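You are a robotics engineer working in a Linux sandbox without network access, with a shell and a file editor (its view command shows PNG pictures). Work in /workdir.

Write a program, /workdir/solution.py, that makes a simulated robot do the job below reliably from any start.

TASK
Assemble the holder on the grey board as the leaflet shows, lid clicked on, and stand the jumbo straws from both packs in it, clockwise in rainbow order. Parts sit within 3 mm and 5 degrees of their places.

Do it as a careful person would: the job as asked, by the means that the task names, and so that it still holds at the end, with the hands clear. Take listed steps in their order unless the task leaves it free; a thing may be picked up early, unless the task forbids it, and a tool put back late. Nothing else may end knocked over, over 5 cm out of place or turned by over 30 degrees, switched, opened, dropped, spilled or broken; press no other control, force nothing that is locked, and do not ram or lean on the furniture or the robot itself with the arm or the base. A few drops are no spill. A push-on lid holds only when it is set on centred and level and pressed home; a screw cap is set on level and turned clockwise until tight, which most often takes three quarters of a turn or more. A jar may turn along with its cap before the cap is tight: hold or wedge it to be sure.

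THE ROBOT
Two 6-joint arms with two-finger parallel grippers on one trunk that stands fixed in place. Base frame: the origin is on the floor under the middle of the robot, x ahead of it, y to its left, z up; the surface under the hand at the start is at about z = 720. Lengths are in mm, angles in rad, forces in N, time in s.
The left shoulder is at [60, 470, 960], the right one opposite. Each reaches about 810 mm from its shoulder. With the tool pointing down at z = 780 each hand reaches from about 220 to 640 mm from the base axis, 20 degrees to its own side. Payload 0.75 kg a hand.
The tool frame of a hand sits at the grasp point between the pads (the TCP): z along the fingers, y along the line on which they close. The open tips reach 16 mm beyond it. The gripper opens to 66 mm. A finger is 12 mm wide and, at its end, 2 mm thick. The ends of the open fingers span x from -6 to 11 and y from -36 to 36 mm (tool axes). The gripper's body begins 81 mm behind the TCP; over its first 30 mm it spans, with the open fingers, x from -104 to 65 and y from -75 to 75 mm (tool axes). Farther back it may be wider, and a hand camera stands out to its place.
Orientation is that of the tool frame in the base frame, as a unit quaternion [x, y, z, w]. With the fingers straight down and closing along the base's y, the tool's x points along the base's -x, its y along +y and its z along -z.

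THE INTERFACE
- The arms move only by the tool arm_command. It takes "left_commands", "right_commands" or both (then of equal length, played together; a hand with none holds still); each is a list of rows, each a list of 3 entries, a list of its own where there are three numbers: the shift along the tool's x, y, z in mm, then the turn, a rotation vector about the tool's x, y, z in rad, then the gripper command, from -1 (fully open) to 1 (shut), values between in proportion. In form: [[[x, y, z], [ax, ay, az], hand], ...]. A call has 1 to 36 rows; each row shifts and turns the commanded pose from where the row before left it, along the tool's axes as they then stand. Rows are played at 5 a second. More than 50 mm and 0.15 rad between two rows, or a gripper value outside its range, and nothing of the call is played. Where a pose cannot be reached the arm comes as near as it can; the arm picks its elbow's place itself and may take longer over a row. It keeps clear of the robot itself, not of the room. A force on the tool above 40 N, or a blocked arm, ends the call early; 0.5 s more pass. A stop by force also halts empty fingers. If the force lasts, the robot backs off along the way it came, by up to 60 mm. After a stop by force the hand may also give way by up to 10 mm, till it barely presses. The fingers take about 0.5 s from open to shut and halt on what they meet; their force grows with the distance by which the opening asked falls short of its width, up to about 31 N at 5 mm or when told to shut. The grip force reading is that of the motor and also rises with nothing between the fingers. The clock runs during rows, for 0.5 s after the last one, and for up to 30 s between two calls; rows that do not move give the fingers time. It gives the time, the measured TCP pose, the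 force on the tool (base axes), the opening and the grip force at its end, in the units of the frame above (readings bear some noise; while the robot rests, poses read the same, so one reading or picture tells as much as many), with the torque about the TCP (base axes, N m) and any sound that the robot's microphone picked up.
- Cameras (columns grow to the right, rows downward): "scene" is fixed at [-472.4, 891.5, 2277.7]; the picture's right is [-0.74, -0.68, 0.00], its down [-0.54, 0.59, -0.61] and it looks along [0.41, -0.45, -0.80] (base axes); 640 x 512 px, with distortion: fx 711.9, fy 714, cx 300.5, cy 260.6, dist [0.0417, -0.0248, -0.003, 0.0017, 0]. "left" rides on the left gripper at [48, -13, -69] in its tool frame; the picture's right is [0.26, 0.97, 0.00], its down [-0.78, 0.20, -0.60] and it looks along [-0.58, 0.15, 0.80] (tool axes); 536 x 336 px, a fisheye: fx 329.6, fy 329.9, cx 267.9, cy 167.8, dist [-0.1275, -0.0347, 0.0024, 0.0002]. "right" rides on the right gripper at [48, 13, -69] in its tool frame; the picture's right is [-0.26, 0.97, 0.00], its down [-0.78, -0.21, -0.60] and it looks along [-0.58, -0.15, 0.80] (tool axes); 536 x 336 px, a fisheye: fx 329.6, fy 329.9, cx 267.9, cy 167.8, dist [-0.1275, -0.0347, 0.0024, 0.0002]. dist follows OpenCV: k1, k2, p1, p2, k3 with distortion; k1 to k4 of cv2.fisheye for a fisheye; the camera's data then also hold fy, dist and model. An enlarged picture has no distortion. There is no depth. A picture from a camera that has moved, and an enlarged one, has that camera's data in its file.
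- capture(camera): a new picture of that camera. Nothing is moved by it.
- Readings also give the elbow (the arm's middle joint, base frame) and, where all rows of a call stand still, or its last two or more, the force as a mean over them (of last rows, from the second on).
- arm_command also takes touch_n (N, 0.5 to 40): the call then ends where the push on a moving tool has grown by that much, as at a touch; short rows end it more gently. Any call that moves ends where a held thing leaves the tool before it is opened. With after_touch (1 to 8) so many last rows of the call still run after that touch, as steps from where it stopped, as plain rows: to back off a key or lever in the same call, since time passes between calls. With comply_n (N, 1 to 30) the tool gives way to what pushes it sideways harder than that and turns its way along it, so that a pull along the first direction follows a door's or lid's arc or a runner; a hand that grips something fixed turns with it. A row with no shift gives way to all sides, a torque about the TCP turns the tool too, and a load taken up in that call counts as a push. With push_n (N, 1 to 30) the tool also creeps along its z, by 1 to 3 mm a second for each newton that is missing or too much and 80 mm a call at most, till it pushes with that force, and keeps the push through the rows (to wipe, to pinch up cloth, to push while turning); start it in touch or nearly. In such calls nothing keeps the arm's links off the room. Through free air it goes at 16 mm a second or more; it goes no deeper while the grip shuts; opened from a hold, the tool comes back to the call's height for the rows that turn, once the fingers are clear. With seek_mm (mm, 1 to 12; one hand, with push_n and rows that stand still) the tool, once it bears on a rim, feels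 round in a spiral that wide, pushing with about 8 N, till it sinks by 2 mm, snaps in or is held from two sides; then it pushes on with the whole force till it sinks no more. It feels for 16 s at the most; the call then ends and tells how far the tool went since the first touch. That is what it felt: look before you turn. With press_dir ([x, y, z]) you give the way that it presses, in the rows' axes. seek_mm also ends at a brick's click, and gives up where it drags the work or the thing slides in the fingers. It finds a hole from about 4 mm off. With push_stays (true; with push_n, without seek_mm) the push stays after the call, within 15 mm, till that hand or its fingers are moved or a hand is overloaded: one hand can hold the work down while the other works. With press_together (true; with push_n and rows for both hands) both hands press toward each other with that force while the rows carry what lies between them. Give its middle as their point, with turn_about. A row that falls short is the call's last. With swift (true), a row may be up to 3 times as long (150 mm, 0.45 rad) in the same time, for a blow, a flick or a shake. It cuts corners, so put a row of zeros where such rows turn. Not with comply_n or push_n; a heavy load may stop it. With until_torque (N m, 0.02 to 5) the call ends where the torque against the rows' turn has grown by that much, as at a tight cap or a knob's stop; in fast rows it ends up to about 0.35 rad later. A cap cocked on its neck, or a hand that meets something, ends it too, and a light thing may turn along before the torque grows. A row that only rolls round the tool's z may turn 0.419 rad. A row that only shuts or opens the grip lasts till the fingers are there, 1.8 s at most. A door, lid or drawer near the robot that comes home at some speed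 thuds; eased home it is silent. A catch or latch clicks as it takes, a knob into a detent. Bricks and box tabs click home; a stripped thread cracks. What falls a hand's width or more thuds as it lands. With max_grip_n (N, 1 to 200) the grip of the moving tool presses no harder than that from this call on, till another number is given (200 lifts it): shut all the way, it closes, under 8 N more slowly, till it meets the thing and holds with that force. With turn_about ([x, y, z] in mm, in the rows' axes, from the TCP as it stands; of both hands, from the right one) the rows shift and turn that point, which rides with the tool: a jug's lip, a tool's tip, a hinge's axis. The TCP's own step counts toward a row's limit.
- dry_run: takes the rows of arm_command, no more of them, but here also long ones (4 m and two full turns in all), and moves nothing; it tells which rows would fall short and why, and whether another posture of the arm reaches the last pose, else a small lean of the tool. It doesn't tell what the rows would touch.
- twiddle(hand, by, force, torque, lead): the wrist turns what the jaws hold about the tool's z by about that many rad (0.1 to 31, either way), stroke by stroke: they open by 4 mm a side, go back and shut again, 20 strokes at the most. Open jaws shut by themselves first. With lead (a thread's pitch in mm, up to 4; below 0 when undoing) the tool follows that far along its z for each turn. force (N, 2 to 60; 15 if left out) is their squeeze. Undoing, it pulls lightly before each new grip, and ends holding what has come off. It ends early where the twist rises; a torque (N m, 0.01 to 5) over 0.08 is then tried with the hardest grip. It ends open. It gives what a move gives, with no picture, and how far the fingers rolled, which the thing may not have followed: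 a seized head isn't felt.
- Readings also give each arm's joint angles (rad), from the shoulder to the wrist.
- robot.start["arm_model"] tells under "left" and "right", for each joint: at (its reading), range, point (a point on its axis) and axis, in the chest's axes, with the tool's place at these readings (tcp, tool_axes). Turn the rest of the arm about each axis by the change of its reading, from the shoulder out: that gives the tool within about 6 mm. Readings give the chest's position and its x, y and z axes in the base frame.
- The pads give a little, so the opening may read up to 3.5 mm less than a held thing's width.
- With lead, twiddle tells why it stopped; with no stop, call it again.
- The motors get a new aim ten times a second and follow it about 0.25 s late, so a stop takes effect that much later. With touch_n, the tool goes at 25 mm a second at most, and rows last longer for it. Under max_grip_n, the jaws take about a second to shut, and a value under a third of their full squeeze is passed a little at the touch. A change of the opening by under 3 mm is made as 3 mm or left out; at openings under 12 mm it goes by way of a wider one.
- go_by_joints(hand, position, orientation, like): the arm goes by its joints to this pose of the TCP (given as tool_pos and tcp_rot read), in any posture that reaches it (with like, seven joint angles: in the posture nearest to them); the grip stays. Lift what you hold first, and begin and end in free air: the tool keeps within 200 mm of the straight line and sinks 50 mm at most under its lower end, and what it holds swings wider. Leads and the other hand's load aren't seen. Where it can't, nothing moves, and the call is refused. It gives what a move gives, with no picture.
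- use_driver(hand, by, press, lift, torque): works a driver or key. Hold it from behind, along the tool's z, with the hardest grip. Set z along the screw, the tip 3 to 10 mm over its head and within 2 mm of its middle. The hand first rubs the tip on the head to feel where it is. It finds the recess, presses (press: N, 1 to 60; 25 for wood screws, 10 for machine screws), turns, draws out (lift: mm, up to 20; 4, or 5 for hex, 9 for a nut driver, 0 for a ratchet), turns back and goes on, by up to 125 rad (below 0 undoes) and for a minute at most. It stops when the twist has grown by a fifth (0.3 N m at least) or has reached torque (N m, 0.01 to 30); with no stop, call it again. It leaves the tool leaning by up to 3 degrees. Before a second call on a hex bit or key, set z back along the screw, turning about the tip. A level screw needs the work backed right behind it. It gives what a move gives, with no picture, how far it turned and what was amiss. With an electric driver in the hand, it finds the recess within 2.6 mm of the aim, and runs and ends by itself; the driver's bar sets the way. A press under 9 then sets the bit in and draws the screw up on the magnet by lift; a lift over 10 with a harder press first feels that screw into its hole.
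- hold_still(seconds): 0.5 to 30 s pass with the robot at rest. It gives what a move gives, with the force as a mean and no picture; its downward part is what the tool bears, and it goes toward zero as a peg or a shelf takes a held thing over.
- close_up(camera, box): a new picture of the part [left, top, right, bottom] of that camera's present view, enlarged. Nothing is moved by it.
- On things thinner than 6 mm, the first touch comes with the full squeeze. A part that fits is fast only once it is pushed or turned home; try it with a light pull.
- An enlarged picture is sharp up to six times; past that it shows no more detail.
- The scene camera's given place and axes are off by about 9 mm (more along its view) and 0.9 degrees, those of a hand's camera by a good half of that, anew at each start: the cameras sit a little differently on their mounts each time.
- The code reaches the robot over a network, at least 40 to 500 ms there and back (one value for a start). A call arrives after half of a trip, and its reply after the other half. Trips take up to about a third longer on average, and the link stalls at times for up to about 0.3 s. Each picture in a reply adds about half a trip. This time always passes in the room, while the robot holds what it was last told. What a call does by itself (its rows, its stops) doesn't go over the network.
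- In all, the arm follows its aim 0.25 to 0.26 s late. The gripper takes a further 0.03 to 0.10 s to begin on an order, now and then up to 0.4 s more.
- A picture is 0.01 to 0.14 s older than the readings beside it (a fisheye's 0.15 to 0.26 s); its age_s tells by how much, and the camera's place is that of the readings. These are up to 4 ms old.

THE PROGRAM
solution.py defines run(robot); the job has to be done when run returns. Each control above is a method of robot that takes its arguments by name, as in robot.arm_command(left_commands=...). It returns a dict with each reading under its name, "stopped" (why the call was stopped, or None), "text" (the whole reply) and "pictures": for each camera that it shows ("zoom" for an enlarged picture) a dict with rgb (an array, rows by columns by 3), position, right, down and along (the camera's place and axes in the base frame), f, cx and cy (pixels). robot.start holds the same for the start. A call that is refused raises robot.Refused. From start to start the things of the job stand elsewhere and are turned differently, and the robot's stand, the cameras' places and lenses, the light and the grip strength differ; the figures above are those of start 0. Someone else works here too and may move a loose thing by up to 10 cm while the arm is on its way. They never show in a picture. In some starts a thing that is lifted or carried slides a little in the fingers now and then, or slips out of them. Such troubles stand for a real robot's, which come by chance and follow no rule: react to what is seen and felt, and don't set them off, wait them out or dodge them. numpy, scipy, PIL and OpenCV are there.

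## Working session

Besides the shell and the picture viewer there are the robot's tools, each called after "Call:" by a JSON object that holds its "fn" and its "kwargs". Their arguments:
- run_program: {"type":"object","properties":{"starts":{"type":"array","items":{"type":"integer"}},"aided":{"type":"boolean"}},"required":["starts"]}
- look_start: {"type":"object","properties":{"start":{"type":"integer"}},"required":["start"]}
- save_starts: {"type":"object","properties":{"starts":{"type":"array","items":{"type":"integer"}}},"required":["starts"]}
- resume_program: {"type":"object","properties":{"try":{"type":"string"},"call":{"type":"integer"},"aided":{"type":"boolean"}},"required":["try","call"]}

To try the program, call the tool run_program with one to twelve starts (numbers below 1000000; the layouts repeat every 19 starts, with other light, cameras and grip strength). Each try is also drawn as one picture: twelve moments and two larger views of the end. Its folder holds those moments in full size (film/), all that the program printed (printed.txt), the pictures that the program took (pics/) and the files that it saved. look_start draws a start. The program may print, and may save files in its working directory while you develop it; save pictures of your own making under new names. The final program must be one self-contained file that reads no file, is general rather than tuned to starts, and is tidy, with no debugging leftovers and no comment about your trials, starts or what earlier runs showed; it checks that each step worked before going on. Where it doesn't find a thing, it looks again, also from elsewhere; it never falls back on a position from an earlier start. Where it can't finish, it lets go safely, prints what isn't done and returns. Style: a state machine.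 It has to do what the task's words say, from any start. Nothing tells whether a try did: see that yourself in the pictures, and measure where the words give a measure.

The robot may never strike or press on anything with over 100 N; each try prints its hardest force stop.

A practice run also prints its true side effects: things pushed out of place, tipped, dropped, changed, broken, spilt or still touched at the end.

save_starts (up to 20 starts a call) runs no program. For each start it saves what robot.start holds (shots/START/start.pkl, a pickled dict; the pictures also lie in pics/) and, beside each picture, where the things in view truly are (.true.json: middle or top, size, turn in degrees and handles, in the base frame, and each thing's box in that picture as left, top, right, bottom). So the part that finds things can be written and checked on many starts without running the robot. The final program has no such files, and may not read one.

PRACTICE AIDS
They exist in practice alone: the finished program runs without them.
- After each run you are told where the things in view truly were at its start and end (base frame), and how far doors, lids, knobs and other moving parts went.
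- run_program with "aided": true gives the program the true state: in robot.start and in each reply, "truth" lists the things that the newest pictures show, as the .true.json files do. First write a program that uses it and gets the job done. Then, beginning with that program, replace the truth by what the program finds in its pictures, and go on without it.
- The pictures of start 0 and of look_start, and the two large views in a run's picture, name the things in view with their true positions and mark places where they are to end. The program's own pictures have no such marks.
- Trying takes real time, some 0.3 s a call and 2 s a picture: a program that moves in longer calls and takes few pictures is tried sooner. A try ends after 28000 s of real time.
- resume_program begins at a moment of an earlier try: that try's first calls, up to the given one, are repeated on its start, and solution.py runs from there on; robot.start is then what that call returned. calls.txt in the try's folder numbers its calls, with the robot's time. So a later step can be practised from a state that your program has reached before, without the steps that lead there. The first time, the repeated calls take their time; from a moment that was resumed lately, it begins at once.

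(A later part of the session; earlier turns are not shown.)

```bash
cd /workdir; cat src/f_job.py
```

```text
# ----------------------------------------------------------------- the job

# How far a pose may be from its guess: turns about and shifts along the thing's own axes.
UNCALIBRATED = (0.05, 0.05, 0.2, 40, 40, 25)
RESTING = (0.004, 0.004, 0.1, 20, 20, 1.5)
LOOSE = (0.08, 0.08, 0.08, 8, 8, 8)
HELD = (0.004, 0.01, 0.001, 1, 1, 0.3)

PINCH = np.array([0.0, 0.0, 7.0])    # where the pads hold a thing, in the tool frame
SWINGS = pose(spin(1, np.radians(np.arange(-15, 15.1, 1.0))), PINCH) @ pose(p=-PINCH)    # of a thing so held
STRAW_OPENING = 22.0
MOST_SETBACKS = 8    # for each part


def pinching(R, point):
    return pose(R, point - R @ PINCH)


def effort(strain):
    """The cost of working near the joints' limits."""
    return np.where(strain < 0.92, np.maximum(strain, 0) ** 2 + 12 * np.maximum(strain - 0.65, 0), np.inf)


# Ways to grip a lying straw, in its frame: tilted toward its tip and rolled round it.
TILTS, ROLLS = grid(np.radians([20, 15, 10, 25, 30, 0]), np.radians([0, 14, -14]))
STRAW_GRIPS = pinching(Pack.slot(0)[:3, :3].T @ spin(0, ROLLS) @ tool_axes(0.0, TILTS), Straw.handle * UP)
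STRAW_GRIP_COST = np.abs(TILTS - np.radians(21)) * 2.5 + np.abs(ROLLS) * 2.5


class Job:
    """The state machine: each state does one step, checks it and gives the next state."""

    def __init__(self, robot):
        self.robot = robot
        self.left, self.right = self.arms = [Arm(robot, "left"), Arm(robot, "right")]
        self.left.other, self.right.other = self.right, self.left
        self.cup, self.insert, self.lid, self.leaflet = Cup(), Insert(), Lid(), Leaflet()
        self.packs = [Pack("left pack"), Pack("right pack")]
        self.room = Room(self.arms, [self.cup, self.insert, self.lid, self.leaflet, *self.packs])
        self.calibration = Calibration(self.arms)
        self.to_do = [self.insert, self.lid] + [Straw(c, pack) for c in RAINBOW for pack in self.packs]
        self.part = self.arm = None
        self.setbacks = self.slides = 0

    def run(self, state=None):
        state = state or self.survey
        while state:
            self.room.variety = min(self.setbacks, 3) * 2.0
            try:
                state = state()
            except (Setback, self.robot.Refused) as setback:
                print(f"Setback: {setback}")
                self.setbacks += 1
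                state = self.recover if self.setbacks <= MOST_SETBACKS else None
        print("Not done: " + ", ".join(part.name for part in self.to_do) if self.to_do else "Done.")

    # ---- looking

    def cover(self, thing):
        """Cylinders that may hide a thing: the standing straws and what the hands hold."""
        return self.lid.standing() * (thing is not self.lid) + [
            (arm.tool() @ arm.hold @ T, radius, length) for arm in self.arms
            if arm.held not in (None, thing) for T, radius, length in arm.held.bulk]

    def search(self, arm, thing, guess, spread):
        """Look for a resting thing from afar: round the guess first, then farther out."""
        for offset in [(0, 0), *ring(160, 6)]:
            around = shifted(guess, [*offset, 0])
            marks = apply(around, thing.marks)
            area = np.concatenate([marks + [*step, 0] for step in ring(90, 4)])
            try:
                self.room.watch(arm, area, (420, 480, 540), thing.slopes, [thing])
            except Setback:
                continue
            view = arm.look(area, 60)
            fit = thing.spot(view, around, 170, spread, self.cover(thing))
            if fit:
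                return view, fit
        raise Setback(f"the {thing.name} is not to be seen")

    def sight(self, arm, thing, reach, spread, details=(), **wishes):
        """Look at a resting thing from close by; search for it if it is not where it was.

        details: further points of the thing that the picture should show."""
        guess = thing.at_rest(thing.T)
        for _ in range(3):
            marks = apply(guess, [*thing.marks, *details])
            self.room.watch(arm, marks, thing.distances, thing.slopes, [thing], **wishes)
            view, cover = arm.look(marks, 1.5 * reach), self.cover(thing)
            fit = thing.spot(view, guess, reach, spread, cover) or thing.track(view, [guess], reach, spread, cover)
            if fit:
                return view, fit
            thing.T = guess = thing.at_rest(self.search(arm, thing, guess, spread)[1].T)
            wishes["avoid"] = [view.cam]
        raise Setback(f"the {thing.name} is not seen clearly")

    def locate(self, arm, thing, near=None, details=()):
        """Measure where a resting thing is, if possible from a posture like the joint readings near."""
        prefer = None if near is None else lambda q, cams: np.nan_to_num(
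            np.linalg.norm((q - near) * JOINT_COST, axis=1))
        view, fit = self.sight(arm, thing, 15, RESTING, details, prefer=prefer)
        thing.T = thing.at_rest(fit.T)
        return view

    def practise(self, arm, thing, distances=None):
        """Add a sighting to the calibration, from a posture unlike the earlier ones."""
        earlier = np.array([s[2] for s in self.calibration.sightings if s[0] is arm])
        scale = np.array([1.0, 1.5, 1.5, 1.0, 1.0, 0.6])
        seen = copy.copy(thing)
        seen.distances = distances or thing.distances
        view, fit = self.sight(arm, seen, 25, UNCALIBRATED, prefer=lambda q, cams: -2 * np.minimum(
            cdist(q * scale, earlier * scale).min(1), 1.3))
        self.calibration.add(thing, view, fit)

    def view_of(self, target, points, renew=False):
        """A picture by the free hand, whose pose is set right by the target in it; None if that is not seen."""
        view = self.arm.other.look(points, 20)
        fit = target.track(view, [target.T], 8, RESTING, self.cover(target))
        if fit and renew:
            target.T = target.at_rest(fit.T)
        if fit:
            view.cam = target.T @ invert(fit.T) @ view.cam
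            return view

    def straw_in_pack(self, view, straw):
        """The pose of a straw in its slot, where it has some play and may be partly drawn."""
        model, guess = straw_model(straw.colour, 0, 100), straw.pack.T @ Pack.slot(straw.slot)
        ends = lambda eye: model(eye)[:1] * 4 + model(eye)[1:]
        starts = [shifted(guess, way * guess[:3, 2]) for way in range(4, -90, -4)]
        start = sweep(view, ends, starts, 7.5, 1.5, 2.0)[0]
        fit = Fit([view], model, start, (0.05, 0.002, 0.001, 0.3, 4, 4), reach=4.0)
        if fit.share < 0.6 or fit.count < 20:
            raise Setback(f"the {straw.name} is not seen in its slot")
        return fit.T

    # ---- planning

    def next_hole(self):
        """The holes are filled clockwise, from the one that is nearest to the leaflet."""
        turn = heading_of(self.leaflet.T[:3, 0]) - heading_of(self.lid.T[:3, 0])
        first = next(iter(self.lid.straws), round(turn / self.lid.period))
        return (first - len(self.lid.straws)) % 12

    def stops(self, arm):
        """Where the part's tip is looked at, where it is about to go in, and how far in it has to go."""
        part = self.part
        if isinstance(part, Straw):
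            hole = self.lid.hole(self.next_hole())
            return hole + [32 * unit(hole - self.lid.T[:3, 3]) + 35 * UP, 7 * UP, -70 * UP]
        rim = self.cup.T[:3, 3] + part.foot * UP
        depth = Cup.depth - 16 if part is self.insert else Cup.height + Lid.foot - Lid.seated
        return rim + [35 * UP + 45 * level(heading_of(arm.shoulder - rim)), 8 * UP, -depth * UP]

    def ways_in(self, arm, holds, slack=0.0):
        """The part's poses at its stops for each turn about its axis, and their cost for each hold."""
        part, stops = self.part, self.stops(arm)
        if isinstance(part, Straw):
            # Beside its hole a straw leans, so that the arm need not reach so far.
            leans = exp_rot(np.outer([0.1, 0, 0], unit(np.cross(stops[0] - stops[1], UP))))
            turns, axes = np.zeros(36), leans[:, None] @ spin(2, np.arange(36) * np.pi / 18) @ spin(0, np.pi)
        else:
            turns = np.arange(-3, 4) * np.pi / 6
            axes = spin(2, part.yaw + turns)
        poses = pose(axes, stops[:, None] - axes @ part.tip)
        q = arm.joints_for(poses[:, None] @ invert(holds)[:, None])
        clearance = self.room.clearance(arm, q, [arm.other, part], loaded=False, opening=part.width + 10).min(0)
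        cost = 0.5 * np.abs(q[..., 4] - 1.0).max(0) + np.maximum(25 - clearance, 0) / 50 + 0.5 * np.abs(turns)
        return poses, np.where(clearance > 2 - 30 * slack, cost + effort(arm.strain(q).max(0) - slack), np.inf)

    def plan_part_grip(self):
        """The arm, and the tool's pose in the part's frame, with which it is best taken to the cup."""
        part = self.part
        heading, tilt = grid(np.arange(12) * np.pi / 6, np.radians(np.arange(0, 46, 5)))
        grips, costs = pinching(tool_axes(heading, tilt), part.handle * UP), []
        for arm in self.arms:
            q = arm.joints_for(np.array([part.T, shifted(part.T, 50 * UP)])[:, None] @ grips)
            clearance = self.room.clearance(arm, q, [part, "table", arm.other], opening=part.width + 24).min(0)
            cost = 2 * tilt + 0.1 * np.abs(q[0, :, 5]) + np.maximum(25 - clearance, 0) / 50
            cost = np.where(clearance > 3, cost + effort(arm.strain(q).max(0)), np.inf)
            if np.isfinite(cost).any():
                cost[np.isfinite(cost)] += self.ways_in(arm, invert(grips[np.isfinite(cost)]))[1].min(1)
            costs.append(cost - 0.1 * (arm is self.arm))
        side, best = np.unravel_index(np.argmin(costs), np.shape(costs))
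        if np.isinf(costs[side][best]):
            raise Setback(f"neither arm can take the {part.name} to the cup")
        return self.arms[side], grips[best]

    def straw_grip_costs(self, stations, pack):
        """What speaks against each grip on a straw that is to pass through these poses."""
        arm, ignore = self.arm, [pack, "table", self.arm.other]
        q = arm.joints_for(stations[:, None] @ STRAW_GRIPS)
        clearance = self.room.clearance(arm, q, ignore, opening=STRAW_OPENING).min(0)
        clearance = np.minimum(clearance, self.room.gap(stations[:, :3, 3], ignore).min() - STRAW_RADIUS)
        cost = STRAW_GRIP_COST + np.maximum(19 - clearance, 0) ** 2 / 45 + effort(arm.strain(q).max(0))
        return np.where(clearance > 5, cost, np.inf)

    def draw_costs(self, T, way=Pack.pull):
        """What speaks against each grip for drawing a straw that lies at T by so many mm."""
        out = shifted(T, -way * T[:3, 2])
        return self.straw_grip_costs(
            np.array([shifted(T, 50 * UP), T, (T + out) / 2, out, shifted(out, 50 * UP)]), self.part.pack)

    def carry_costs(self):
        """What speaks against each grip for standing the straw in its hole."""
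        costs = self.ways_in(self.arm, invert(STRAW_GRIPS))[1].min(1)
        if np.isinf(costs.min()):
            raise Setback(f"the {self.arm.side} arm does not reach the hole for the {self.part.name}")
        return costs - costs.min()

    def better_place(self, here):
        """Where to slide the pack so that the straw, and if possible the others, can be drawn clear.

        here: the cost of drawing it where it lies. Gives None if that is good enough, or the best.
        The last straw is drawn near to where the pack was found, since the pack stays there."""
        pack, carrying, best, least = self.part.pack, self.carry_costs(), None, np.inf
        others = [k for k in pack.slots if k != self.part.slot]

        def untidiness(T):
            return max(pack.astray(T) - 0.76, 0) * (3 if others else 30)

        here += untidiness(pack.T)
        for T, way in pack.places(self.front + 65) if here > 2.8 + self.slides else ():
            cost = way / 25 + untidiness(T)
            if cost < least:
                own = (self.draw_costs(T @ Pack.slot(self.part.slot)) + carrying).min()
                cost += 1.5 * own if own + untidiness(T) < here - 1 else np.inf
            if cost < least:
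                cost += sum(min(self.draw_costs(T @ Pack.slot(k)).min(), 3) for k in others) / 2
            if cost < least:
                best, least = T, cost
        return best

    def lowest(self, point):
        """The lowest place of the held part's tip, from this point up, at which the hand can let go."""
        arm, places = self.arm, point + np.outer(np.arange(0, 60, 2), UP)
        axes = (arm.tool() @ arm.hold)[:3, :3]
        q = arm.joints_for(pose(axes, places - axes @ self.part.tip) @ invert(arm.hold))
        free = self.room.clearance(arm, q, [arm.other], loaded=False, opening=self.part.width + 10) > 3.5
        return places[np.argmax(free) if free.any() else -1]

    # ---- handling

    def close_on(self, part, grip, opening):
        """See from just above that a part is still there, come down on it and shut the fingers."""
        arm, T = self.arm, part.T @ grip
        self.room.go(arm, arm.joints_for(shifted(T, 35 * UP - 25 * T[:3, 2])))
        if isinstance(part, Straw):
            seen = self.straw_in_pack(arm.look(apply(part.T, np.outer([-15, 100], UP)), 25), part)
        else:
            fit = part.track(arm.look(apply(part.T, part.marks)), [part.T], 6, RESTING, self.cover(part))
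            seen = fit and fit.T
        if seen is None or np.linalg.norm((seen - part.T)[:3, 3]) > 10:
            raise Setback(f"the {part.name} is no longer where it was")
        part.T = pose(part.T[:3, :3], seen[:3, 3])
        T = part.T @ grip
        arm.set_jaws(opening, rows=1)
        for back in (22, 6):
            arm.line(shifted(T, -back * T[:3, 2]))
            arm.settle(apply(T, [0, 0, -back]), within=1.5, tries=2)
        arm.line(T, 3.0)
        if not arm.settle(T[:3, 3], within=1.0, tries=3) and not arm.settle(T[:3, 3], within=2.0, tries=1):
            raise Setback(f"the fingers do not get to the {part.name}")
        arm.set_jaws(0, rows=1, max_grip_n=part.squeeze)
        if not arm.grips(part):
            raise Setback(f"the fingers have missed the {part.name}")
        arm.held, arm.hold = part, invert(arm.tool()) @ part.T

    def check_hold(self):
        if not self.arm.grips(self.arm.held):
            raise Setback(f"the {self.arm.held.name} has slipped from the fingers")

    def steer(self, goal, pace, within, tries=4, axis=None):
        """Bring the held part's tip to a goal, with its axis upright or as given; True if it got there."""
        arm, tip = self.arm, self.part.tip
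        T = arm.tool() @ arm.hold
        axes = exp_rot(np.cross(T[:3, 2], UP * np.sign(T[2, 2]) if axis is None else axis)) @ T[:3, :3]
        arm.line(pose(axes, goal - axes @ tip) @ invert(arm.hold), pace)
        arrived = arm.settle(goal, apply(arm.hold, tip), within, tries)
        self.check_hold()
        return arrived

    def let_go(self, opening, away):
        """Open the fingers a little, take them away by this shift, and open them fully."""
< truncated lines 286-344 >
...on with the next part, from wherever that is now."""
        if not self.to_do:
            return self.finish
        part = self.part = self.to_do[0]
        if self.arm and self.arm.held:
            return self.carry
        if part is self.insert:
            return self.check_insert if part.in_cup else self.pick_part
        if part is self.lid:
            return self.check_lid if part.on_cup else self.pick_part
        if part.slot is not None:
            self.arm = self.arms[self.packs.index(part.pack)]
            return self.draw_straw
        if part.hole is not None:
            return self.check_straw
        raise Setback(f"the {part.name} is lost")

    def tick_off(self):
        self.to_do.remove(self.part)
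        self.setbacks = self.slides = 0
        return self.choose

    def pick_part(self):
        """Take the insert or the lid from where it stands, or from the cup if it sits badly there."""
        part = self.part
        again = part.in_cup if part is self.insert else part.on_cup
        for look in (not again, False):
            self.arm, grip = self.plan_part_grip()
            self.room.park(self.arm.other)
            if look:
                self.locate(self.arm, self.cup)
                self.locate(self.arm, part, self.arm.joints_for(part.T @ grip))
        self.close_on(part, grip, part.width + 24)
        self.setbacks += again
        part.in_cup = part.on_cup = False
        rise = Cup.height + 20 + part.foot - part.T[2, 3] if again else 50
        self.arm.line(shifted(self.arm.tool(), rise * UP))
        return self.carry

    def draw_straw(self):
        """Find the straw in its pack, grip its free end and draw it out of the sleeve."""
        arm, straw, pack = self.arm, self.part, self.part.pack
        self.room.park(arm.other)
        slot, before = Pack.slot(straw.slot), pack.T
        view = self.locate(arm, pack, arm.joints_for(pack.T @ slot @ STRAW_GRIPS[0]),
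                           apply(slot, np.outer([-8, 20, 45, 70], UP)))
        if np.linalg.norm(apply(pack.T, pack.middle) - apply(before, pack.middle)) > 20:
            pack.home = pack.T @ invert(before) @ pack.home    # someone else has moved it
        straw.T = self.straw_in_pack(view, straw)
        way = Pack.pull + apply(invert(pack.T), straw.T[:3, 3])[0]
        costs = self.draw_costs(straw.T, way) + self.carry_costs()
        self.goal = self.better_place(costs.min()) if self.slides < 4 else None
        if self.goal is not None:
            return self.slide_pack
        if np.isinf(costs.min()):
            raise Setback(f"there is no room to draw the {straw.name}")
        self.close_on(straw, STRAW_GRIPS[costs.argmin()], STRAW_OPENING)
        start = shifted(arm.tool(), 3 * UP)
        for drawn in np.linspace(0, way, 5):
            goal = shifted(start, -drawn * straw.T[:3, 2])
            arm.line(goal, 6.0)
            arm.settle(goal[:3, 3], within=2.0, tries=2)
        self.check_hold()
        del pack.slots[straw.slot]
        arm.line(shifted(goal, 50 * UP))
        return self.carry

    def slide_pack(self):
        """Slide the pack to its goal by the straw that is best to get at.

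        The straw goes a little farther and back, to allow for its play in the slot."""
        arm, pack, middle = self.arm, self.part.pack, pose(p=Pack.middle)
        self.slides += 1
        play = pose(spin(2, -0.07 * np.clip((invert(pack.T) @ self.goal)[1, 3] / 4, -1, 1)))
        stations = np.array([pack.T @ middle, self.goal @ middle @ play, self.goal @ middle])
        costs = {k: self.straw_grip_costs(stations @ invert(middle) @ Pack.slot(k), pack) + 0.05 * abs(k - 2.5)
                 for k in pack.slots}
        slot = min(costs, key=lambda k: costs[k].min())
        if np.isinf(costs[slot].min()):
            raise Setback(f"the {pack.name} cannot be reached")
        handle = Straw(pack.slots[slot], pack)
        handle.T = pack.T @ Pack.slot(slot)
        self.close_on(handle, STRAW_GRIPS[costs[slot].argmin()], STRAW_OPENING)
        grip = invert(stations[0]) @ arm.tool()
        legs = np.array_split(blend(*stations[:2], 3, 0.02), 3) + [blend(*stations[1:], 3, 0.02)]
        for leg in (leg @ grip for leg in legs if len(leg)):
            arm.follow(arm.joints_for(leg))
            arm.settle(leg[-1][:3, 3], within=2.0, tries=2)
        pack.T = self.goal
        self.let_go(STRAW_OPENING, 50 * unit(UP - 0.7 * arm.tool()[:3, 2]))
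        return self.draw_straw

    # ---- states: putting it in place

    def carry(self):
        """Bring the part to where it is looked at, above the cup or beside its hole."""
        arm, part = self.arm, self.part
        self.check_hold()
        poses, costs = self.ways_in(arm, arm.hold[None], slack=0.1)
        if np.isinf(costs.min()):
            raise Setback(f"the {part.name} cannot be brought upright to its place")
        self.goal = poses[0, costs.argmin()]
        self.room.go(arm, arm.joints_for(self.goal @ invert(arm.hold)))
        self.check_hold()
        return self.align

    def align(self):
        """Let the free hand look from two sides or more at how the part lies in the fingers."""
        arm, part = self.arm, self.part
        target = self.lid if isinstance(part, Straw) else self.cup
        points = np.r_[apply(arm.tool() @ arm.hold, part.marks), apply(target.T, target.marks),
                       self.stops(arm)[1] + np.outer([0, 10, 25], UP)]
        views, fits, tried = [], [], []
        for _ in range(5):
            self.room.watch(arm.other, points, (280, 340), part.held_slopes, avoid=tried)
            tried.append(arm.other.tool() @ arm.other.eye())
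            view, before = self.view_of(target, points, not views), target.T
            self.check_hold()
            if not view and len(tried) > len(views) + 1:
                self.locate(arm.other, target)
                if np.linalg.norm((target.T - before)[:3, 3]) > 4:
                    raise Setback(f"the {target.name} is no longer where it was")
            fit = view and part.track(view, arm.tool() @ SWINGS @ arm.hold, 14, LOOSE, self.cover(part))
            if not fit:
                continue
            # Each view is kept in the tool frame, since the holding arm creeps between the pictures.
            view.cam, fit.T = invert(arm.tool()) @ view.cam, invert(arm.tool()) @ fit.T
            view.cover = [(invert(arm.tool()) @ T, radius, length) for T, radius, length in self.cover(part)]
            views, fits = views + [view], fits + [fit]
            fit = len(fits) > 1 and part.accept(fuse(views, fits, part.edges, arm.hold, LOOSE, view.cover))
            if fit and fit.doubt(part.tip) < (0.35 if len(tried) < 3 else 0.6):
                arm.hold = fit.T
                return self.straighten
        raise Setback(f"the {part.name} is not seen clearly in the fingers")

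    def straighten(self):
        """Bring the part to where it was meant to be; after a large turn it is looked at again."""
        arm, part = self.arm, self.part
        lean = np.arccos(min((arm.tool() @ arm.hold)[:3, 2] @ self.goal[:3, 2], 1))
        if lean > np.radians(8):
            return self.carry
        self.steer(apply(self.goal, part.tip), 5.0, 2.0, 0, self.goal[:3, 2])
        return self.set_insert if part is self.insert else self.set_lid if part is self.lid else self.stand_straw

    def set_insert(self):
        """Lower the insert into the cup and let it go just above the bottom."""
        arm, insert = self.arm, self.insert
        over_rim, seat = self.stops(arm)[1], apply(self.cup.T, (insert.foot - Cup.depth) * UP)
        self.steer(over_rim, 8.0, (0.8, 0.8, 3.0))
        for share in (0.2, 0.55, 0.85):
            self.steer(over_rim + share * (self.lowest(seat) - over_rim), 6.0, (1.2, 1.2, 5.0), 2)
        self.steer(self.lowest(seat + 2.5 * UP), 3.0, (0.9, 0.9, 2.0), 3)
        insert.in_cup, insert.height = True, seat[2]
        insert.T = insert.at_rest(arm.tool() @ arm.hold)
        self.let_go(insert.width + 10, 60 * UP)
        return self.check_insert

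    def check_insert(self):
        """Look into the cup: the insert has to stand level in the middle of its bottom."""
        arm, insert, tried = self.arm, self.insert, []
        marks = np.r_[apply(insert.T, insert.marks * 0.8), apply(self.cup.T, self.cup.marks)]
        for arm in (arm, arm.other, arm):
            self.room.park(arm.other)
            self.room.watch(arm, marks, (260, 320), (72, 80, 88), [insert], avoid=tried)
            view = arm.look(marks)
            tried.append(view.cam)
            cup = self.cup.track(view, [self.cup.T], 8, RESTING)
            fit = cup and insert.track(view, [insert.T], 8, (0.03, 0.03, 0.1, 8, 8, 3))
            if fit:
                off = apply(invert(cup.T), fit.T[:3, 3]) - (insert.height - Cup.height) * UP
                say("  insert off", off, np.degrees(np.arccos(fit.T[2, 2])))
                self.cup.T, insert.T = self.cup.at_rest(cup.T), fit.T
                if np.hypot(*off[:2]) < 2.8 and off[2] < 4 and fit.T[2, 2] > np.cos(np.radians(4)):
                    return self.tick_off()
                print("The insert is not seated: taking it up again.")
                return self.pick_part
        before = self.cup.T
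        self.locate(arm, self.cup)
        insert.T = shifted(insert.T, (self.cup.T - before)[:3, 3])
        raise Setback("the insert is not seen in the cup")

    def set_lid(self):
        """Set the lid on the cup and press it down, harder and harder, until it clicks."""
        arm, lid = self.arm, self.lid
        _, over_rim, seat = self.stops(arm)
        self.steer(over_rim, 8.0, (0.8, 0.8, 3.0))
        self.steer(over_rim - 4 * UP, 2.0, (0.6, 0.6, 2.0))
        arm.heard, force = "", 0
        self.steer(seat, 2.0, 4.0, 0)
        lid.on_cup, lid.height = True, lid.seated
        lid.T, arm.held = lid.at_rest(arm.tool() @ arm.hold), None
        while force < 34 and not lid.clicked:
            arm.press(3)
            force, lid.clicked = force + 3, bool(arm.heard)
            say("  press", force, (arm.tool() @ arm.hold)[:3, 3] - self.cup.T[:3, 3], np.array(DEV["reply"][arm.side + "_contact_force"]), arm.heard)
        arm.press(-force)
        self.let_go(lid.width + 16, 50 * unit(UP - 0.7 * arm.tool()[:3, 2]))
        return self.check_lid

    def check_lid(self):
        """The lid has to have clicked, and to sit level at its full depth."""
        arm, lid, views, fits = self.arm, self.lid, [], []
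        for _ in range(2):
            view, fit = self.sight(arm, lid, 15, LOOSE, avoid=[view.cam for view in views])
            views, fits = views + [view], fits + [fit]
        lid.T = fuse(views, fits, lid.edges, fits[-1].T, LOOSE).T
        lid.clicked |= "snap" in arm.heard
        say("  lid", lid.T[:3, 3] - self.cup.T[:3, 3], np.degrees(np.arccos(lid.T[2, 2])), lid.clicked)
        if not lid.clicked:
            print("The lid has not clicked: taking it up again.")
            return self.pick_part
        if abs(lid.T[2, 3] - lid.seated) > 3 or lid.T[2, 2] < np.cos(np.radians(2)):
            raise Setback("the lid is not seen to sit level on the cup")
        lid.T, self.cup.T, self.insert.T = lid.at_rest(lid.T), None, None
        return self.tick_off()

    def stand_straw(self):
        """Bring the tip over its hole, look once more, and let the straw down into the cup."""
        arm, straw, k = self.arm, self.part, self.next_hole()
        hole, marks = self.lid.hole(k), apply(self.lid.T, self.lid.marks)
        self.steer(hole + 8 * UP, 5.0, (1.0, 1.0, 2.5), 3)
        view = self.view_of(self.lid, np.r_[apply(arm.tool() @ arm.hold, straw.marks), marks])
        guess = arm.tool() @ arm.hold
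        fit = view and straw.accept(Fit([view], straw.edges, guess, HELD, self.cover(straw), 3.0))
        if not fit or np.hypot(*(apply(fit.T, straw.tip) - apply(guess, straw.tip))[:2]) > 2.5:
            raise Setback(f"the {straw.name} or the holder has shifted")
        arm.hold = invert(arm.tool()) @ fit.T
        arm.settle(hole + 6 * UP, apply(arm.hold, straw.tip), (0.7, 0.7, 3.5), 5)
        if not self.steer(hole - 12 * UP, 2.0, (3.0, 3.0, 5.0), 0):
            raise Setback(f"the {straw.name} does not go into its hole")
        goal = self.lowest(hole + (STRAW_TOP + 20 - STRAW_LENGTH - hole[2]) * UP)
        for point in np.linspace(hole, goal, 3)[1:]:
            self.steer(point, 6.0, (2.0, 2.0, 4.0), 1)
        if not self.view_of(self.lid, marks):
            raise Setback("the holder is not seen under the straw")
        straw.hole, self.lid.straws[k] = k, straw.colour
        self.let_go(STRAW_OPENING, 40 * unit(UP - 0.7 * arm.tool()[:3, 2]))
        return self.check_straw

    def stands(self, view, k):
        """Whether the view shows the top of a straw of the right colour where it belongs over hole k."""
        model = straw_model(self.lid.straws[k], 0, 45)
        foot = pose(spin(0, np.pi), self.lid.hole(k))
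        leans = exp_rot(np.radians(np.stack(grid(*[np.arange(-4, 4.1, 1)] * 2, [0]), -1)))
        starts = foot @ pose(leans) @ upright(0, 0, Lid.seated - STRAW_TOP)
        T = sweep(view, model, starts, 1.2, 1.2, 1.5, across=True)[0]
        fit = Fit([view], model, T, (0.01, 0.01, 0.001, 1, 1, 1), self.lid.standing(k), 2.0)
        say("  stands", k, fit.share, fit.count, fit.T[:3, 3] - self.lid.hole(k))
        return fit.share > 0.6 and fit.count > 10

    def check_straw(self):
        """See that the straw stands in its hole."""
        watcher, k, tried = self.arm.other, self.part.hole, []
        points = np.r_[apply(self.lid.T, self.lid.marks), self.lid.hole(k) + np.outer([70, 90, 100, 108], UP)]
        for _ in range(3):
            view = self.view_of(self.lid, points)
            if view and self.stands(view, k):
                return self.tick_off()
            tried.append(watcher.tool() @ watcher.eye())
            self.room.park(self.arm)
            self.room.watch(watcher, points, (280, 340), (33, 42, 55), avoid=tried)
        raise Setback(f"the {self.part.name} is not seen in its hole")

    # ---- states: setbacks and the end

    def recover(self):
        """Let go of what cannot be lifted and take the hands up into free air."""
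        for arm in self.arms:
            part = arm.held
            if part and (not arm.grips(part) or isinstance(part, Straw) and part.slot is not None):
                arm.held = None
            if not arm.held and arm.jaws > -1:
                arm.set_jaws(min(max(arm.opening + 10, STRAW_OPENING), FULL_OPENING))
            self.room.back_off(arm)
            if not arm.held:
                arm.set_jaws(FULL_OPENING, rows=1)
        return self.choose if self.part else self.calibrate if self.leaflet.T is not None else self.survey

    def finish(self):
        for arm in self.arms:
            self.room.park(arm)


def run(robot):
    Job(robot).run()
```

```bash
cd /workdir; sed -n 284,346p src/f_job.py; cat src/d_things.py
```

```text
    def let_go(self, opening, away):
        """Open the fingers a little, take them away by this shift, and open them fully."""
        arm = self.arm
        arm.held = None
        arm.set_jaws(opening)
        arm.line(shifted(arm.tool(), away))
        arm.set_jaws(FULL_OPENING, rows=1)

    # ---- states: getting to know the table and the arms

    def survey(self):
        """Find the holder's parts and the leaflet from high up."""
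        for arm in self.arms:
            arm.take_up_aim()
            T = arm.tool()
            arm.line(shifted(T, 60 * UP + 60 * level(heading_of(arm.shoulder - T[:3, 3]))), 20)
        self.room.park(self.right)
        x, y = 400.0, 270.0
        for arm, thing in ((self.left, self.lid), (self.left, self.cup), (self.right, self.insert)):
            if arm is self.right:
                self.room.park(self.left)
            view, fit = self.search(arm, thing, upright(x, y - 135, thing.height, -np.pi / 2), UNCALIBRATED)
            self.calibration.add(thing, view, fit)
            x, y = thing.T[:2, 3]
        for arm, things in ((self.right, (self.cup, self.insert)), (self.left, (self.lid, self.cup))):
            for thing in things * 2:
                self.practise(arm, thing, (340, 400, 460))
            if arm is self.right:
                self.room.park(arm)
        guess = upright(*self.cup.T[:2, 3] + [110, 0], TABLE)
        self.leaflet.T = self.leaflet.at_rest(self.search(self.left, self.leaflet, guess, UNCALIBRATED)[1].T)
        self.front = self.cup.T[0, 3] - 100    # the table reaches at least this far toward the robot
        self.room.keep_above(TABLE + 45)
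        self.room.margin = 35.0
        return self.calibrate

    def calibrate(self):
        """Look at the parts and packs from many postures, to learn each arm's reading errors."""
        for arm, pack, part in zip(self.arms, self.packs, (self.lid, self.insert)):
            self.room.park(arm.other)
            for thing in (part, part, part, self.cup, part, part):
                self.practise(arm, thing)
            guess = upright(*self.cup.T[:2, 3] + [20, 260 * arm.sign], pack.height, arm.sign * np.pi / 2)
            self.calibration.add(pack, *self.search(arm, pack, guess, UNCALIBRATED))
            for _ in range(2):
                self.practise(arm, pack)
            pack.name_colours(self.locate(arm, pack), pack.T)
            pack.home = pack.T
        self.locate(self.right, self.leaflet)
        if np.median(self.calibration.solve()) > 1.5:
            raise Setback("the sightings do not agree")
        self.room.keep_above(BOARD)
        self.room.margin = 20.0
        for part in (self.insert, self.lid):
            part.yaw = heading_of(part.T[:3, 0])
        return self.choose

    # ---- states: fetching a part

    def choose(self):
        """Go on with the next part, from wherever that is now."""
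        if not self.to_do:
            return self.finish


# -------------------------------------------------------------- the things

TABLE, BOARD = 720.0, 726.0
STRAW_LENGTH, STRAW_RADIUS = 210.0, 6.0
STRAW_TOP = BOARD + 13 + STRAW_LENGTH    # when it stands on the insert in the cup


class Solid:
    """A box or, with a radius, a tube or cylinder about z, given by its middle and half sizes."""

    def __init__(self, T, half, radius=None):
        self.inverse, self.half, self.radius = invert(T), np.array(half, float), radius

    def distance(self, points):
        p = apply(self.inverse, points)
        if self.radius is not None:
            p = np.stack([np.hypot(p[..., 0], p[..., 1]) - self.radius, p[..., 2]], -1)
        out = np.abs(p) - self.half
        return np.linalg.norm(np.maximum(out, 0), axis=-1) + np.minimum(out.max(-1), 0)


def block(T, low, high):
    return Solid(T @ pose(p=np.add(low, high) / 2), np.subtract(high, low) / 2)


def drum(T, radius, low, high, bore=None):
    bore = -radius if bore is None else bore
    return Solid(T @ upright(0, 0, (low + high) / 2), [(radius - bore) / 2, (high - low) / 2],
                 (radius + bore) / 2)


class Thing:
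    """Something that is known by its edges. T is its pose as last seen, or None.

    height: where its origin rests. marks: points that a picture of it should hold, taken from
    one of the distances and slopes. period: the turn after which a round thing's edges repeat."""

    T, period, turns, stride, least_share = None, None, (0.0,), 3.0, 0.6
    tip = np.zeros(3)    # the point that has to be guided to its place
    distances, slopes, held_slopes = (190, 250, 320), (45, 60, 75, 88), (33, 40, 47)

    def at_rest(self, T):
        return upright(T[0, 3], T[1, 3], self.height, heading_of(T[:3, 0]))

    def edges(self, eye):
        return self.outline(eye)

    def accept(self, fit):
        return fit if fit.share > self.least_share and fit.count > 30 else None

    def spot(self, view, guess, reach, spread, cylinders=()):
        """Its Fit if the view shows it within reach mm of the guess, else None."""
        starts = guess @ pose(spin(2, [turn for turn in self.turns if reach > 30 or abs(turn) < 0.15]))
        T, score = sweep(view, self.outline, starts, reach, self.stride, max(self.stride, 2.5))
        if score < 0.3:
            return None
        T = Fit([view], self.outline, T, spread, cylinders, 2 * self.stride).T
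        if self.period:
            turns = np.arange(-self.period / 2, self.period / 2, 0.035)
            T = sweep(view, self.edges, T @ pose(spin(2, turns)), 1.0, 1.0, 1.2)[0]
        return self.accept(Fit([view], self.edges, T, spread, cylinders, 2.5))

    def track(self, view, guesses, reach, spread, cylinders=()):
        """Its Fit if the view shows it near one of the guesses, and turned much like it, else None."""
        T = sweep(view, self.edges, guesses, reach, 1.2, 1.2, across=True)[0]
        return self.accept(Fit([view], self.edges, T, spread, cylinders, 2.0))


class Cup(Thing):
    """The origin is in the middle of the rim."""

    name, height, depth, stride, least_share = "cup", BOARD + 105, 100.0, 4.0, 0.62
    marks = circle(52.0, 0.0, 8)[0]

    def outline(self, eye):
        return [loop(circle(48.5, -1.0, 90)[0], "holder"), loop(circle(46.5, -1.0, 90)[0], "-light")]

    @staticmethod
    def wall(eye):
        return flanks(eye, 49.7, -95, -8, 24, "step", taper=0.02) if eye[2] < 2 * np.hypot(*eye[:2]) else []

    def edges(self, eye):
        return [rim(eye, 49.85, -1.0, True, 90, "holder"), loop(circle(46.85, -1.0, 90)[0], "-light"),
                *self.wall(eye)]

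    def solids(self):
        return [drum(self.T, 50, -105, 0, bore=47)]


class Insert(Thing):
    """The origin is in the top of the disc."""

    name, foot, period, least_share = "insert", 8.0, np.pi, 0.68
    height, in_cup = BOARD + foot, False
    marks = circle(45.0, 0.0, 8)[0]
    dots = np.concatenate([ring(16.0, 10), ring(26.4, 16), ring(36.0, 22)])
    stem = ((upright(0, 0, 0), 5.0, 62.0), (upright(0, 0, 60), 9.5, 21.0))
    bulk = (*stem, (upright(0, 0, -foot), 44.0, foot))
    balls = np.r_[np.c_[ring(35, 12), np.tile([-4, 7.5], (12, 1))], [[0, 0, 30, 4]]]
    handle, width, squeeze = 72.0, 16.0, 20

    def visible(self, edge, eye):
        """The part of an edge that neither the stem nor the cup's wall hides."""
        points, along, channel = edge
        at_rim = points + (eye - points) * (Cup.depth - self.foot) / eye[2]
        keep = (np.hypot(at_rim[:, 0], at_rim[:, 1]) < 44) | (not self.in_cup)
        return without([(points[keep], along[keep], channel)], eye, self.stem)

    def outline(self, eye):
        return self.visible(loop(circle(43.2, 0.0, 90)[0], "light"), eye)

    def edges(self, eye):
        points, _, along = circle(1.7, 0.0, 6, self.dots)
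        return self.outline(eye) + self.visible((points, along, "-light"), eye)

    def solids(self):
        return [drum(self.T, 43, -self.foot, 0), drum(self.T, 8, 0, 80)]


class Lid(Thing):
    """The origin is in the top face, under the flower."""

    name, foot, period, least_share = "lid", 22.6, np.pi / 6, 0.55
    height, seated, on_cup, clicked = BOARD + foot, Cup.height + 15.5, False, False
    marks = circle(56.0, -5.0, 8)[0]
    holes = ring(36.1, 12)
    flower = ((upright(0, 0, 0), 15.5, 18.0),)
    bulk = ((upright(0, 0, -foot), 55.0, foot),)
    balls = np.c_[ring(42.5, 16), np.tile([-11.3, 11.3], (16, 1))]
    handle, width, squeeze = 13.5, 26.0, 200

    def __init__(self):
        self.straws = {}    # the colour that stands in each hole

    def hole(self, k):
        return apply(self.T, [*self.holes[k], 0])

    def posts(self, but=None):
        """The standing straws in its own frame, as cylinders wide enough to allow for their lean."""
        return [(upright(*self.holes[k], 0), 7.5, STRAW_TOP - self.seated) for k in self.straws if k != but]

    def standing(self, but=None):
        return [(self.T @ T, radius, length) for T, radius, length in self.posts(but)]

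    def outline(self, eye):
        sides = [rim(eye, 53.5, -2.1, True, 90, "holder"), rim(eye, 53.5, -self.foot, False, 90, "holder")]
        middle = [loop(circle(13.0, 16.0, 36)[0], "light"), loop(circle(5.8, 17.6, 36)[0], "yellow")]
        return without(without(sides, eye, self.flower) + middle, eye, self.posts()) + self.straw_feet(eye)

    def straw_feet(self, eye):
        return [edge for k, colour in self.straws.items() for edge in without(
            placed(straw_model(colour, 3, 30), upright(*self.holes[k], 0), eye), eye, self.posts(k))]

    def edges(self, eye):
        bores, out, along = circle(6.71, -1.2, 18, self.holes)
        sight = unit(eye - bores)
        clear = (sight * out).sum(1) < 0.8 * sight[:, 2]
        petals = np.stack([ring(12.05, 12), ring(14.27, 12, np.pi / 12)], 1).reshape(24, 2)
        corners = np.c_[petals, np.full(24, 16.2)]
        sides = np.roll(corners, -1, 0) - corners
        away = (np.cross(sides, UP) * (eye - corners)).sum(1) < 0
        flat = [(bores[clear], along[clear], "-holder"), rim(eye, 53.3, -2.13, True, 90, "holder")]
        own = without(flat, eye, self.flower) + [((corners + sides / 2)[away], unit(sides)[away], "-holder")]
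        if self.on_cup:
            own += without(placed(Cup.wall, upright(0, 0, Cup.height - self.seated), eye), eye, self.bulk)
        elif eye[2] < np.hypot(*eye[:2]):
            own += [rim(eye, 53.3, -self.foot, False, 90, "step"), *flanks(eye, 53.3, -19, -4, 6, "step")]
        return without(own, eye, self.posts()) + self.straw_feet(eye)

    def solids(self):
        return [drum(self.T, 54, BOARD - self.height, 0), drum(self.T, 15, 0, 19)] + [
            drum(T, radius, 0, length) for T, radius, length in self.standing()]


class Leaflet(Thing):
    """The origin is in the middle of the foot; x points away from the reader."""

    name, height, stride = "leaflet", TABLE, 4.0
    turns = np.radians(np.arange(-12, 13, 3))
    distances, slopes = (430, 500, 570), (25, 35, 45, 55)
    # The printed face, with x to the reader's right and y up the sheet.
    face = pose(spin(2, -np.pi / 2) @ spin(0, np.pi / 3), [0, 0, 7.3])
    marks = apply(face, [[-175, 240, 0], [-175, 185, 0], [-50, 215, 0], [70, 240, 0], [160, 45, 0], [95, 20, 0]])
    # Its largest figures: middle, half sizes and squareness.
    figures = ((-151, 214.2, 21.8, 30.6, 2.8), (-50.3, 214.2, 21.7, 30.5, 2.8),
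               (50.3, 214.2, 18, 30.7, 3), (125.4, 43.2, 34.5, 34.5, 2))

    def outline(self, eye):
        out = ring(1.0, 48)
        shapes = [[u, v] + out * [a, b] / np.linalg.norm(out, power, axis=1)[:, None]
                  for u, v, a, b, power in self.figures]
        return [loop(apply(self.face, np.c_[shape, np.zeros(48)]), "-light") for shape in shapes]

    def solids(self):
        """The sheet with its stand, and the room behind it where other things stand."""
        return [block(self.T @ self.face, (-210, -9, -200), (210, 297, 0)),
                block(self.T, (150, -900, 0), (900, 900, 320)),
                block(self.T, (100, 210, 0), (900, 900, 200))]


def straw_model(colour, first=0.0, last=STRAW_LENGTH):
    """The silhouette of part of a straw. The origin is at its top, z runs to its tip."""
    def edges(eye):
        ends = [rim(eye, STRAW_RADIUS, z, z > 0, 24, colour) for z in (first, last) if z in (0, STRAW_LENGTH)]
        return ends + flanks(eye, STRAW_RADIUS, first, last, int((last - first) / 3), colour)
    return edges


class Straw(Thing):
    """The origin is at the end that is gripped; z runs to the tip."""

    tip = STRAW_LENGTH * UP
    marks = np.outer([60, 110, 160, 190, 200, 205, 209, 212], UP)
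    balls = np.c_[np.outer(np.linspace(5, 205, 17), UP), np.full(17, STRAW_RADIUS)]
    bulk = ((pose(), STRAW_RADIUS + 2, STRAW_LENGTH),)
    handle, width, squeeze, held_slopes = 16.0, 12.0, 10, (25, 33, 42)

    def __init__(self, colour, pack):
        self.name, self.colour, self.pack = f"{colour} straw of the {pack.name}", colour, pack
        self.hole = None    # the lid's hole into which it was let down

    @property
    def slot(self):
        """Its slot in the pack; None once it is out."""
        return next((k for k, colour in self.pack.slots.items() if colour == self.colour), None)

    def outline(self, eye):
        return straw_model(self.colour, 40)(eye)

    def solids(self):
        return [drum(self.T, STRAW_RADIUS, 0, STRAW_LENGTH)]


class Pack(Thing):
    """The origin is in the middle of the straws' free ends; x runs into the sleeve."""

    height, mouth, middle = TABLE + 17, 115.0, np.array([126.0, 0, 0])
    least_share = 0.45    # the straws have play in their slots
    pull = STRAW_LENGTH - mouth + 10    # so far a straw has to be drawn
    turns = np.radians(np.arange(-40, 41, 4))
    distances, slopes = (290, 340), (55, 70, 85)
    marks = np.array([[-5, 80, 0], [-5, -80, 0], [175, 90, 14], [175, -90, 14]], float)
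    stripe = np.array([[163, -88, 14], [173, -88, 14], [173, 88, 14], [163, 88, 14]], float)

    def __init__(self, name):
        self.name, self.slots, self.home = name, dict.fromkeys(range(6), "colour"), None

    @staticmethod
    def slot(k):
        """The pose of the straw in slot k: x up, z into the sleeve."""
        return pose(spin(2, np.pi) @ spin(1, -np.pi / 2), [0, (k - 2.5) * 28, 0])

    def outline(self, eye):
        sides = zip(self.stripe, np.roll(self.stripe, -1, 0), (6, 40, 6, 40))
        return [stroke(a, b, count, "amber") for a, b, count in sides] + [
            edge for k, colour in self.slots.items()
            for edge in placed(straw_model(colour, 0, 75), self.slot(k), eye)]

    def astray(self, T):
        """How far the pose T is from where it was found; 1 is as much as a thing may be left out of place."""
        turn = wrap(heading_of(T[:3, 0]) - heading_of(self.home[:3, 0]))
        away = apply(T, self.middle) - apply(self.home, self.middle)
        return max(np.hypot(*away[:2]) / 50, abs(turn) / np.radians(30))

    def places(self, least_x):
        """Places to which it may be slid and how far its corners would go, the nearest first.

        None of them reaches over the board or farther from the robot, where other things lie,
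        and none has its middle nearer to the table's edge than least_x or than at first."""
        turn, x, y = grid(np.radians(np.arange(-32, 33, 4)), np.arange(-70, 1, 10), np.arange(-10, 41, 10))
        middle = apply(self.home, self.middle)
        places = upright(middle[0] + x, middle[1] + y * np.sign(self.home[1, 0]), self.height,
                         heading_of(self.home[:3, 0]) + turn) @ pose(p=-self.middle)
        corners = np.stack(grid([0, 216], [-88, 88], [0]), -1)
        moved = apply(places, corners)
        fits = (middle[0] + x >= min(least_x, middle[0])) & (
            moved[..., 0].max(1) < apply(self.home, corners)[:, 0].max() + 8)
        efforts = np.linalg.norm(moved - apply(self.T, corners), axis=-1).mean(1)[fits]
        return zip(places[fits][np.argsort(efforts)], np.sort(efforts))

    def name_colours(self, view, T):
        """Tell which colour lies in which slot."""
        points = np.array([apply(T @ self.slot(k), np.outer(np.arange(8, 100, 4), UP)) for k in range(6)])
        pixels = view.pixels(apply(invert(view.cam), points))
        amounts = np.array([np.median(view.values(view.channel(c), pixels), axis=1) for c in RAINBOW])
        slots = linear_sum_assignment(amounts / (amounts.max(0) + 1e-6), maximize=True)[1]
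        if amounts[range(6), slots].min() < 0.1:
            raise Setback(f"the colours in the {self.name} are not clear")
        self.slots = dict(zip(slots.tolist(), RAINBOW))

    def solids(self):
        return [block(self.T, (0, -84, -17), (self.mouth, 84, 6)),
                block(self.T, (self.mouth, -88, -17), (216, 88, 14))]
```

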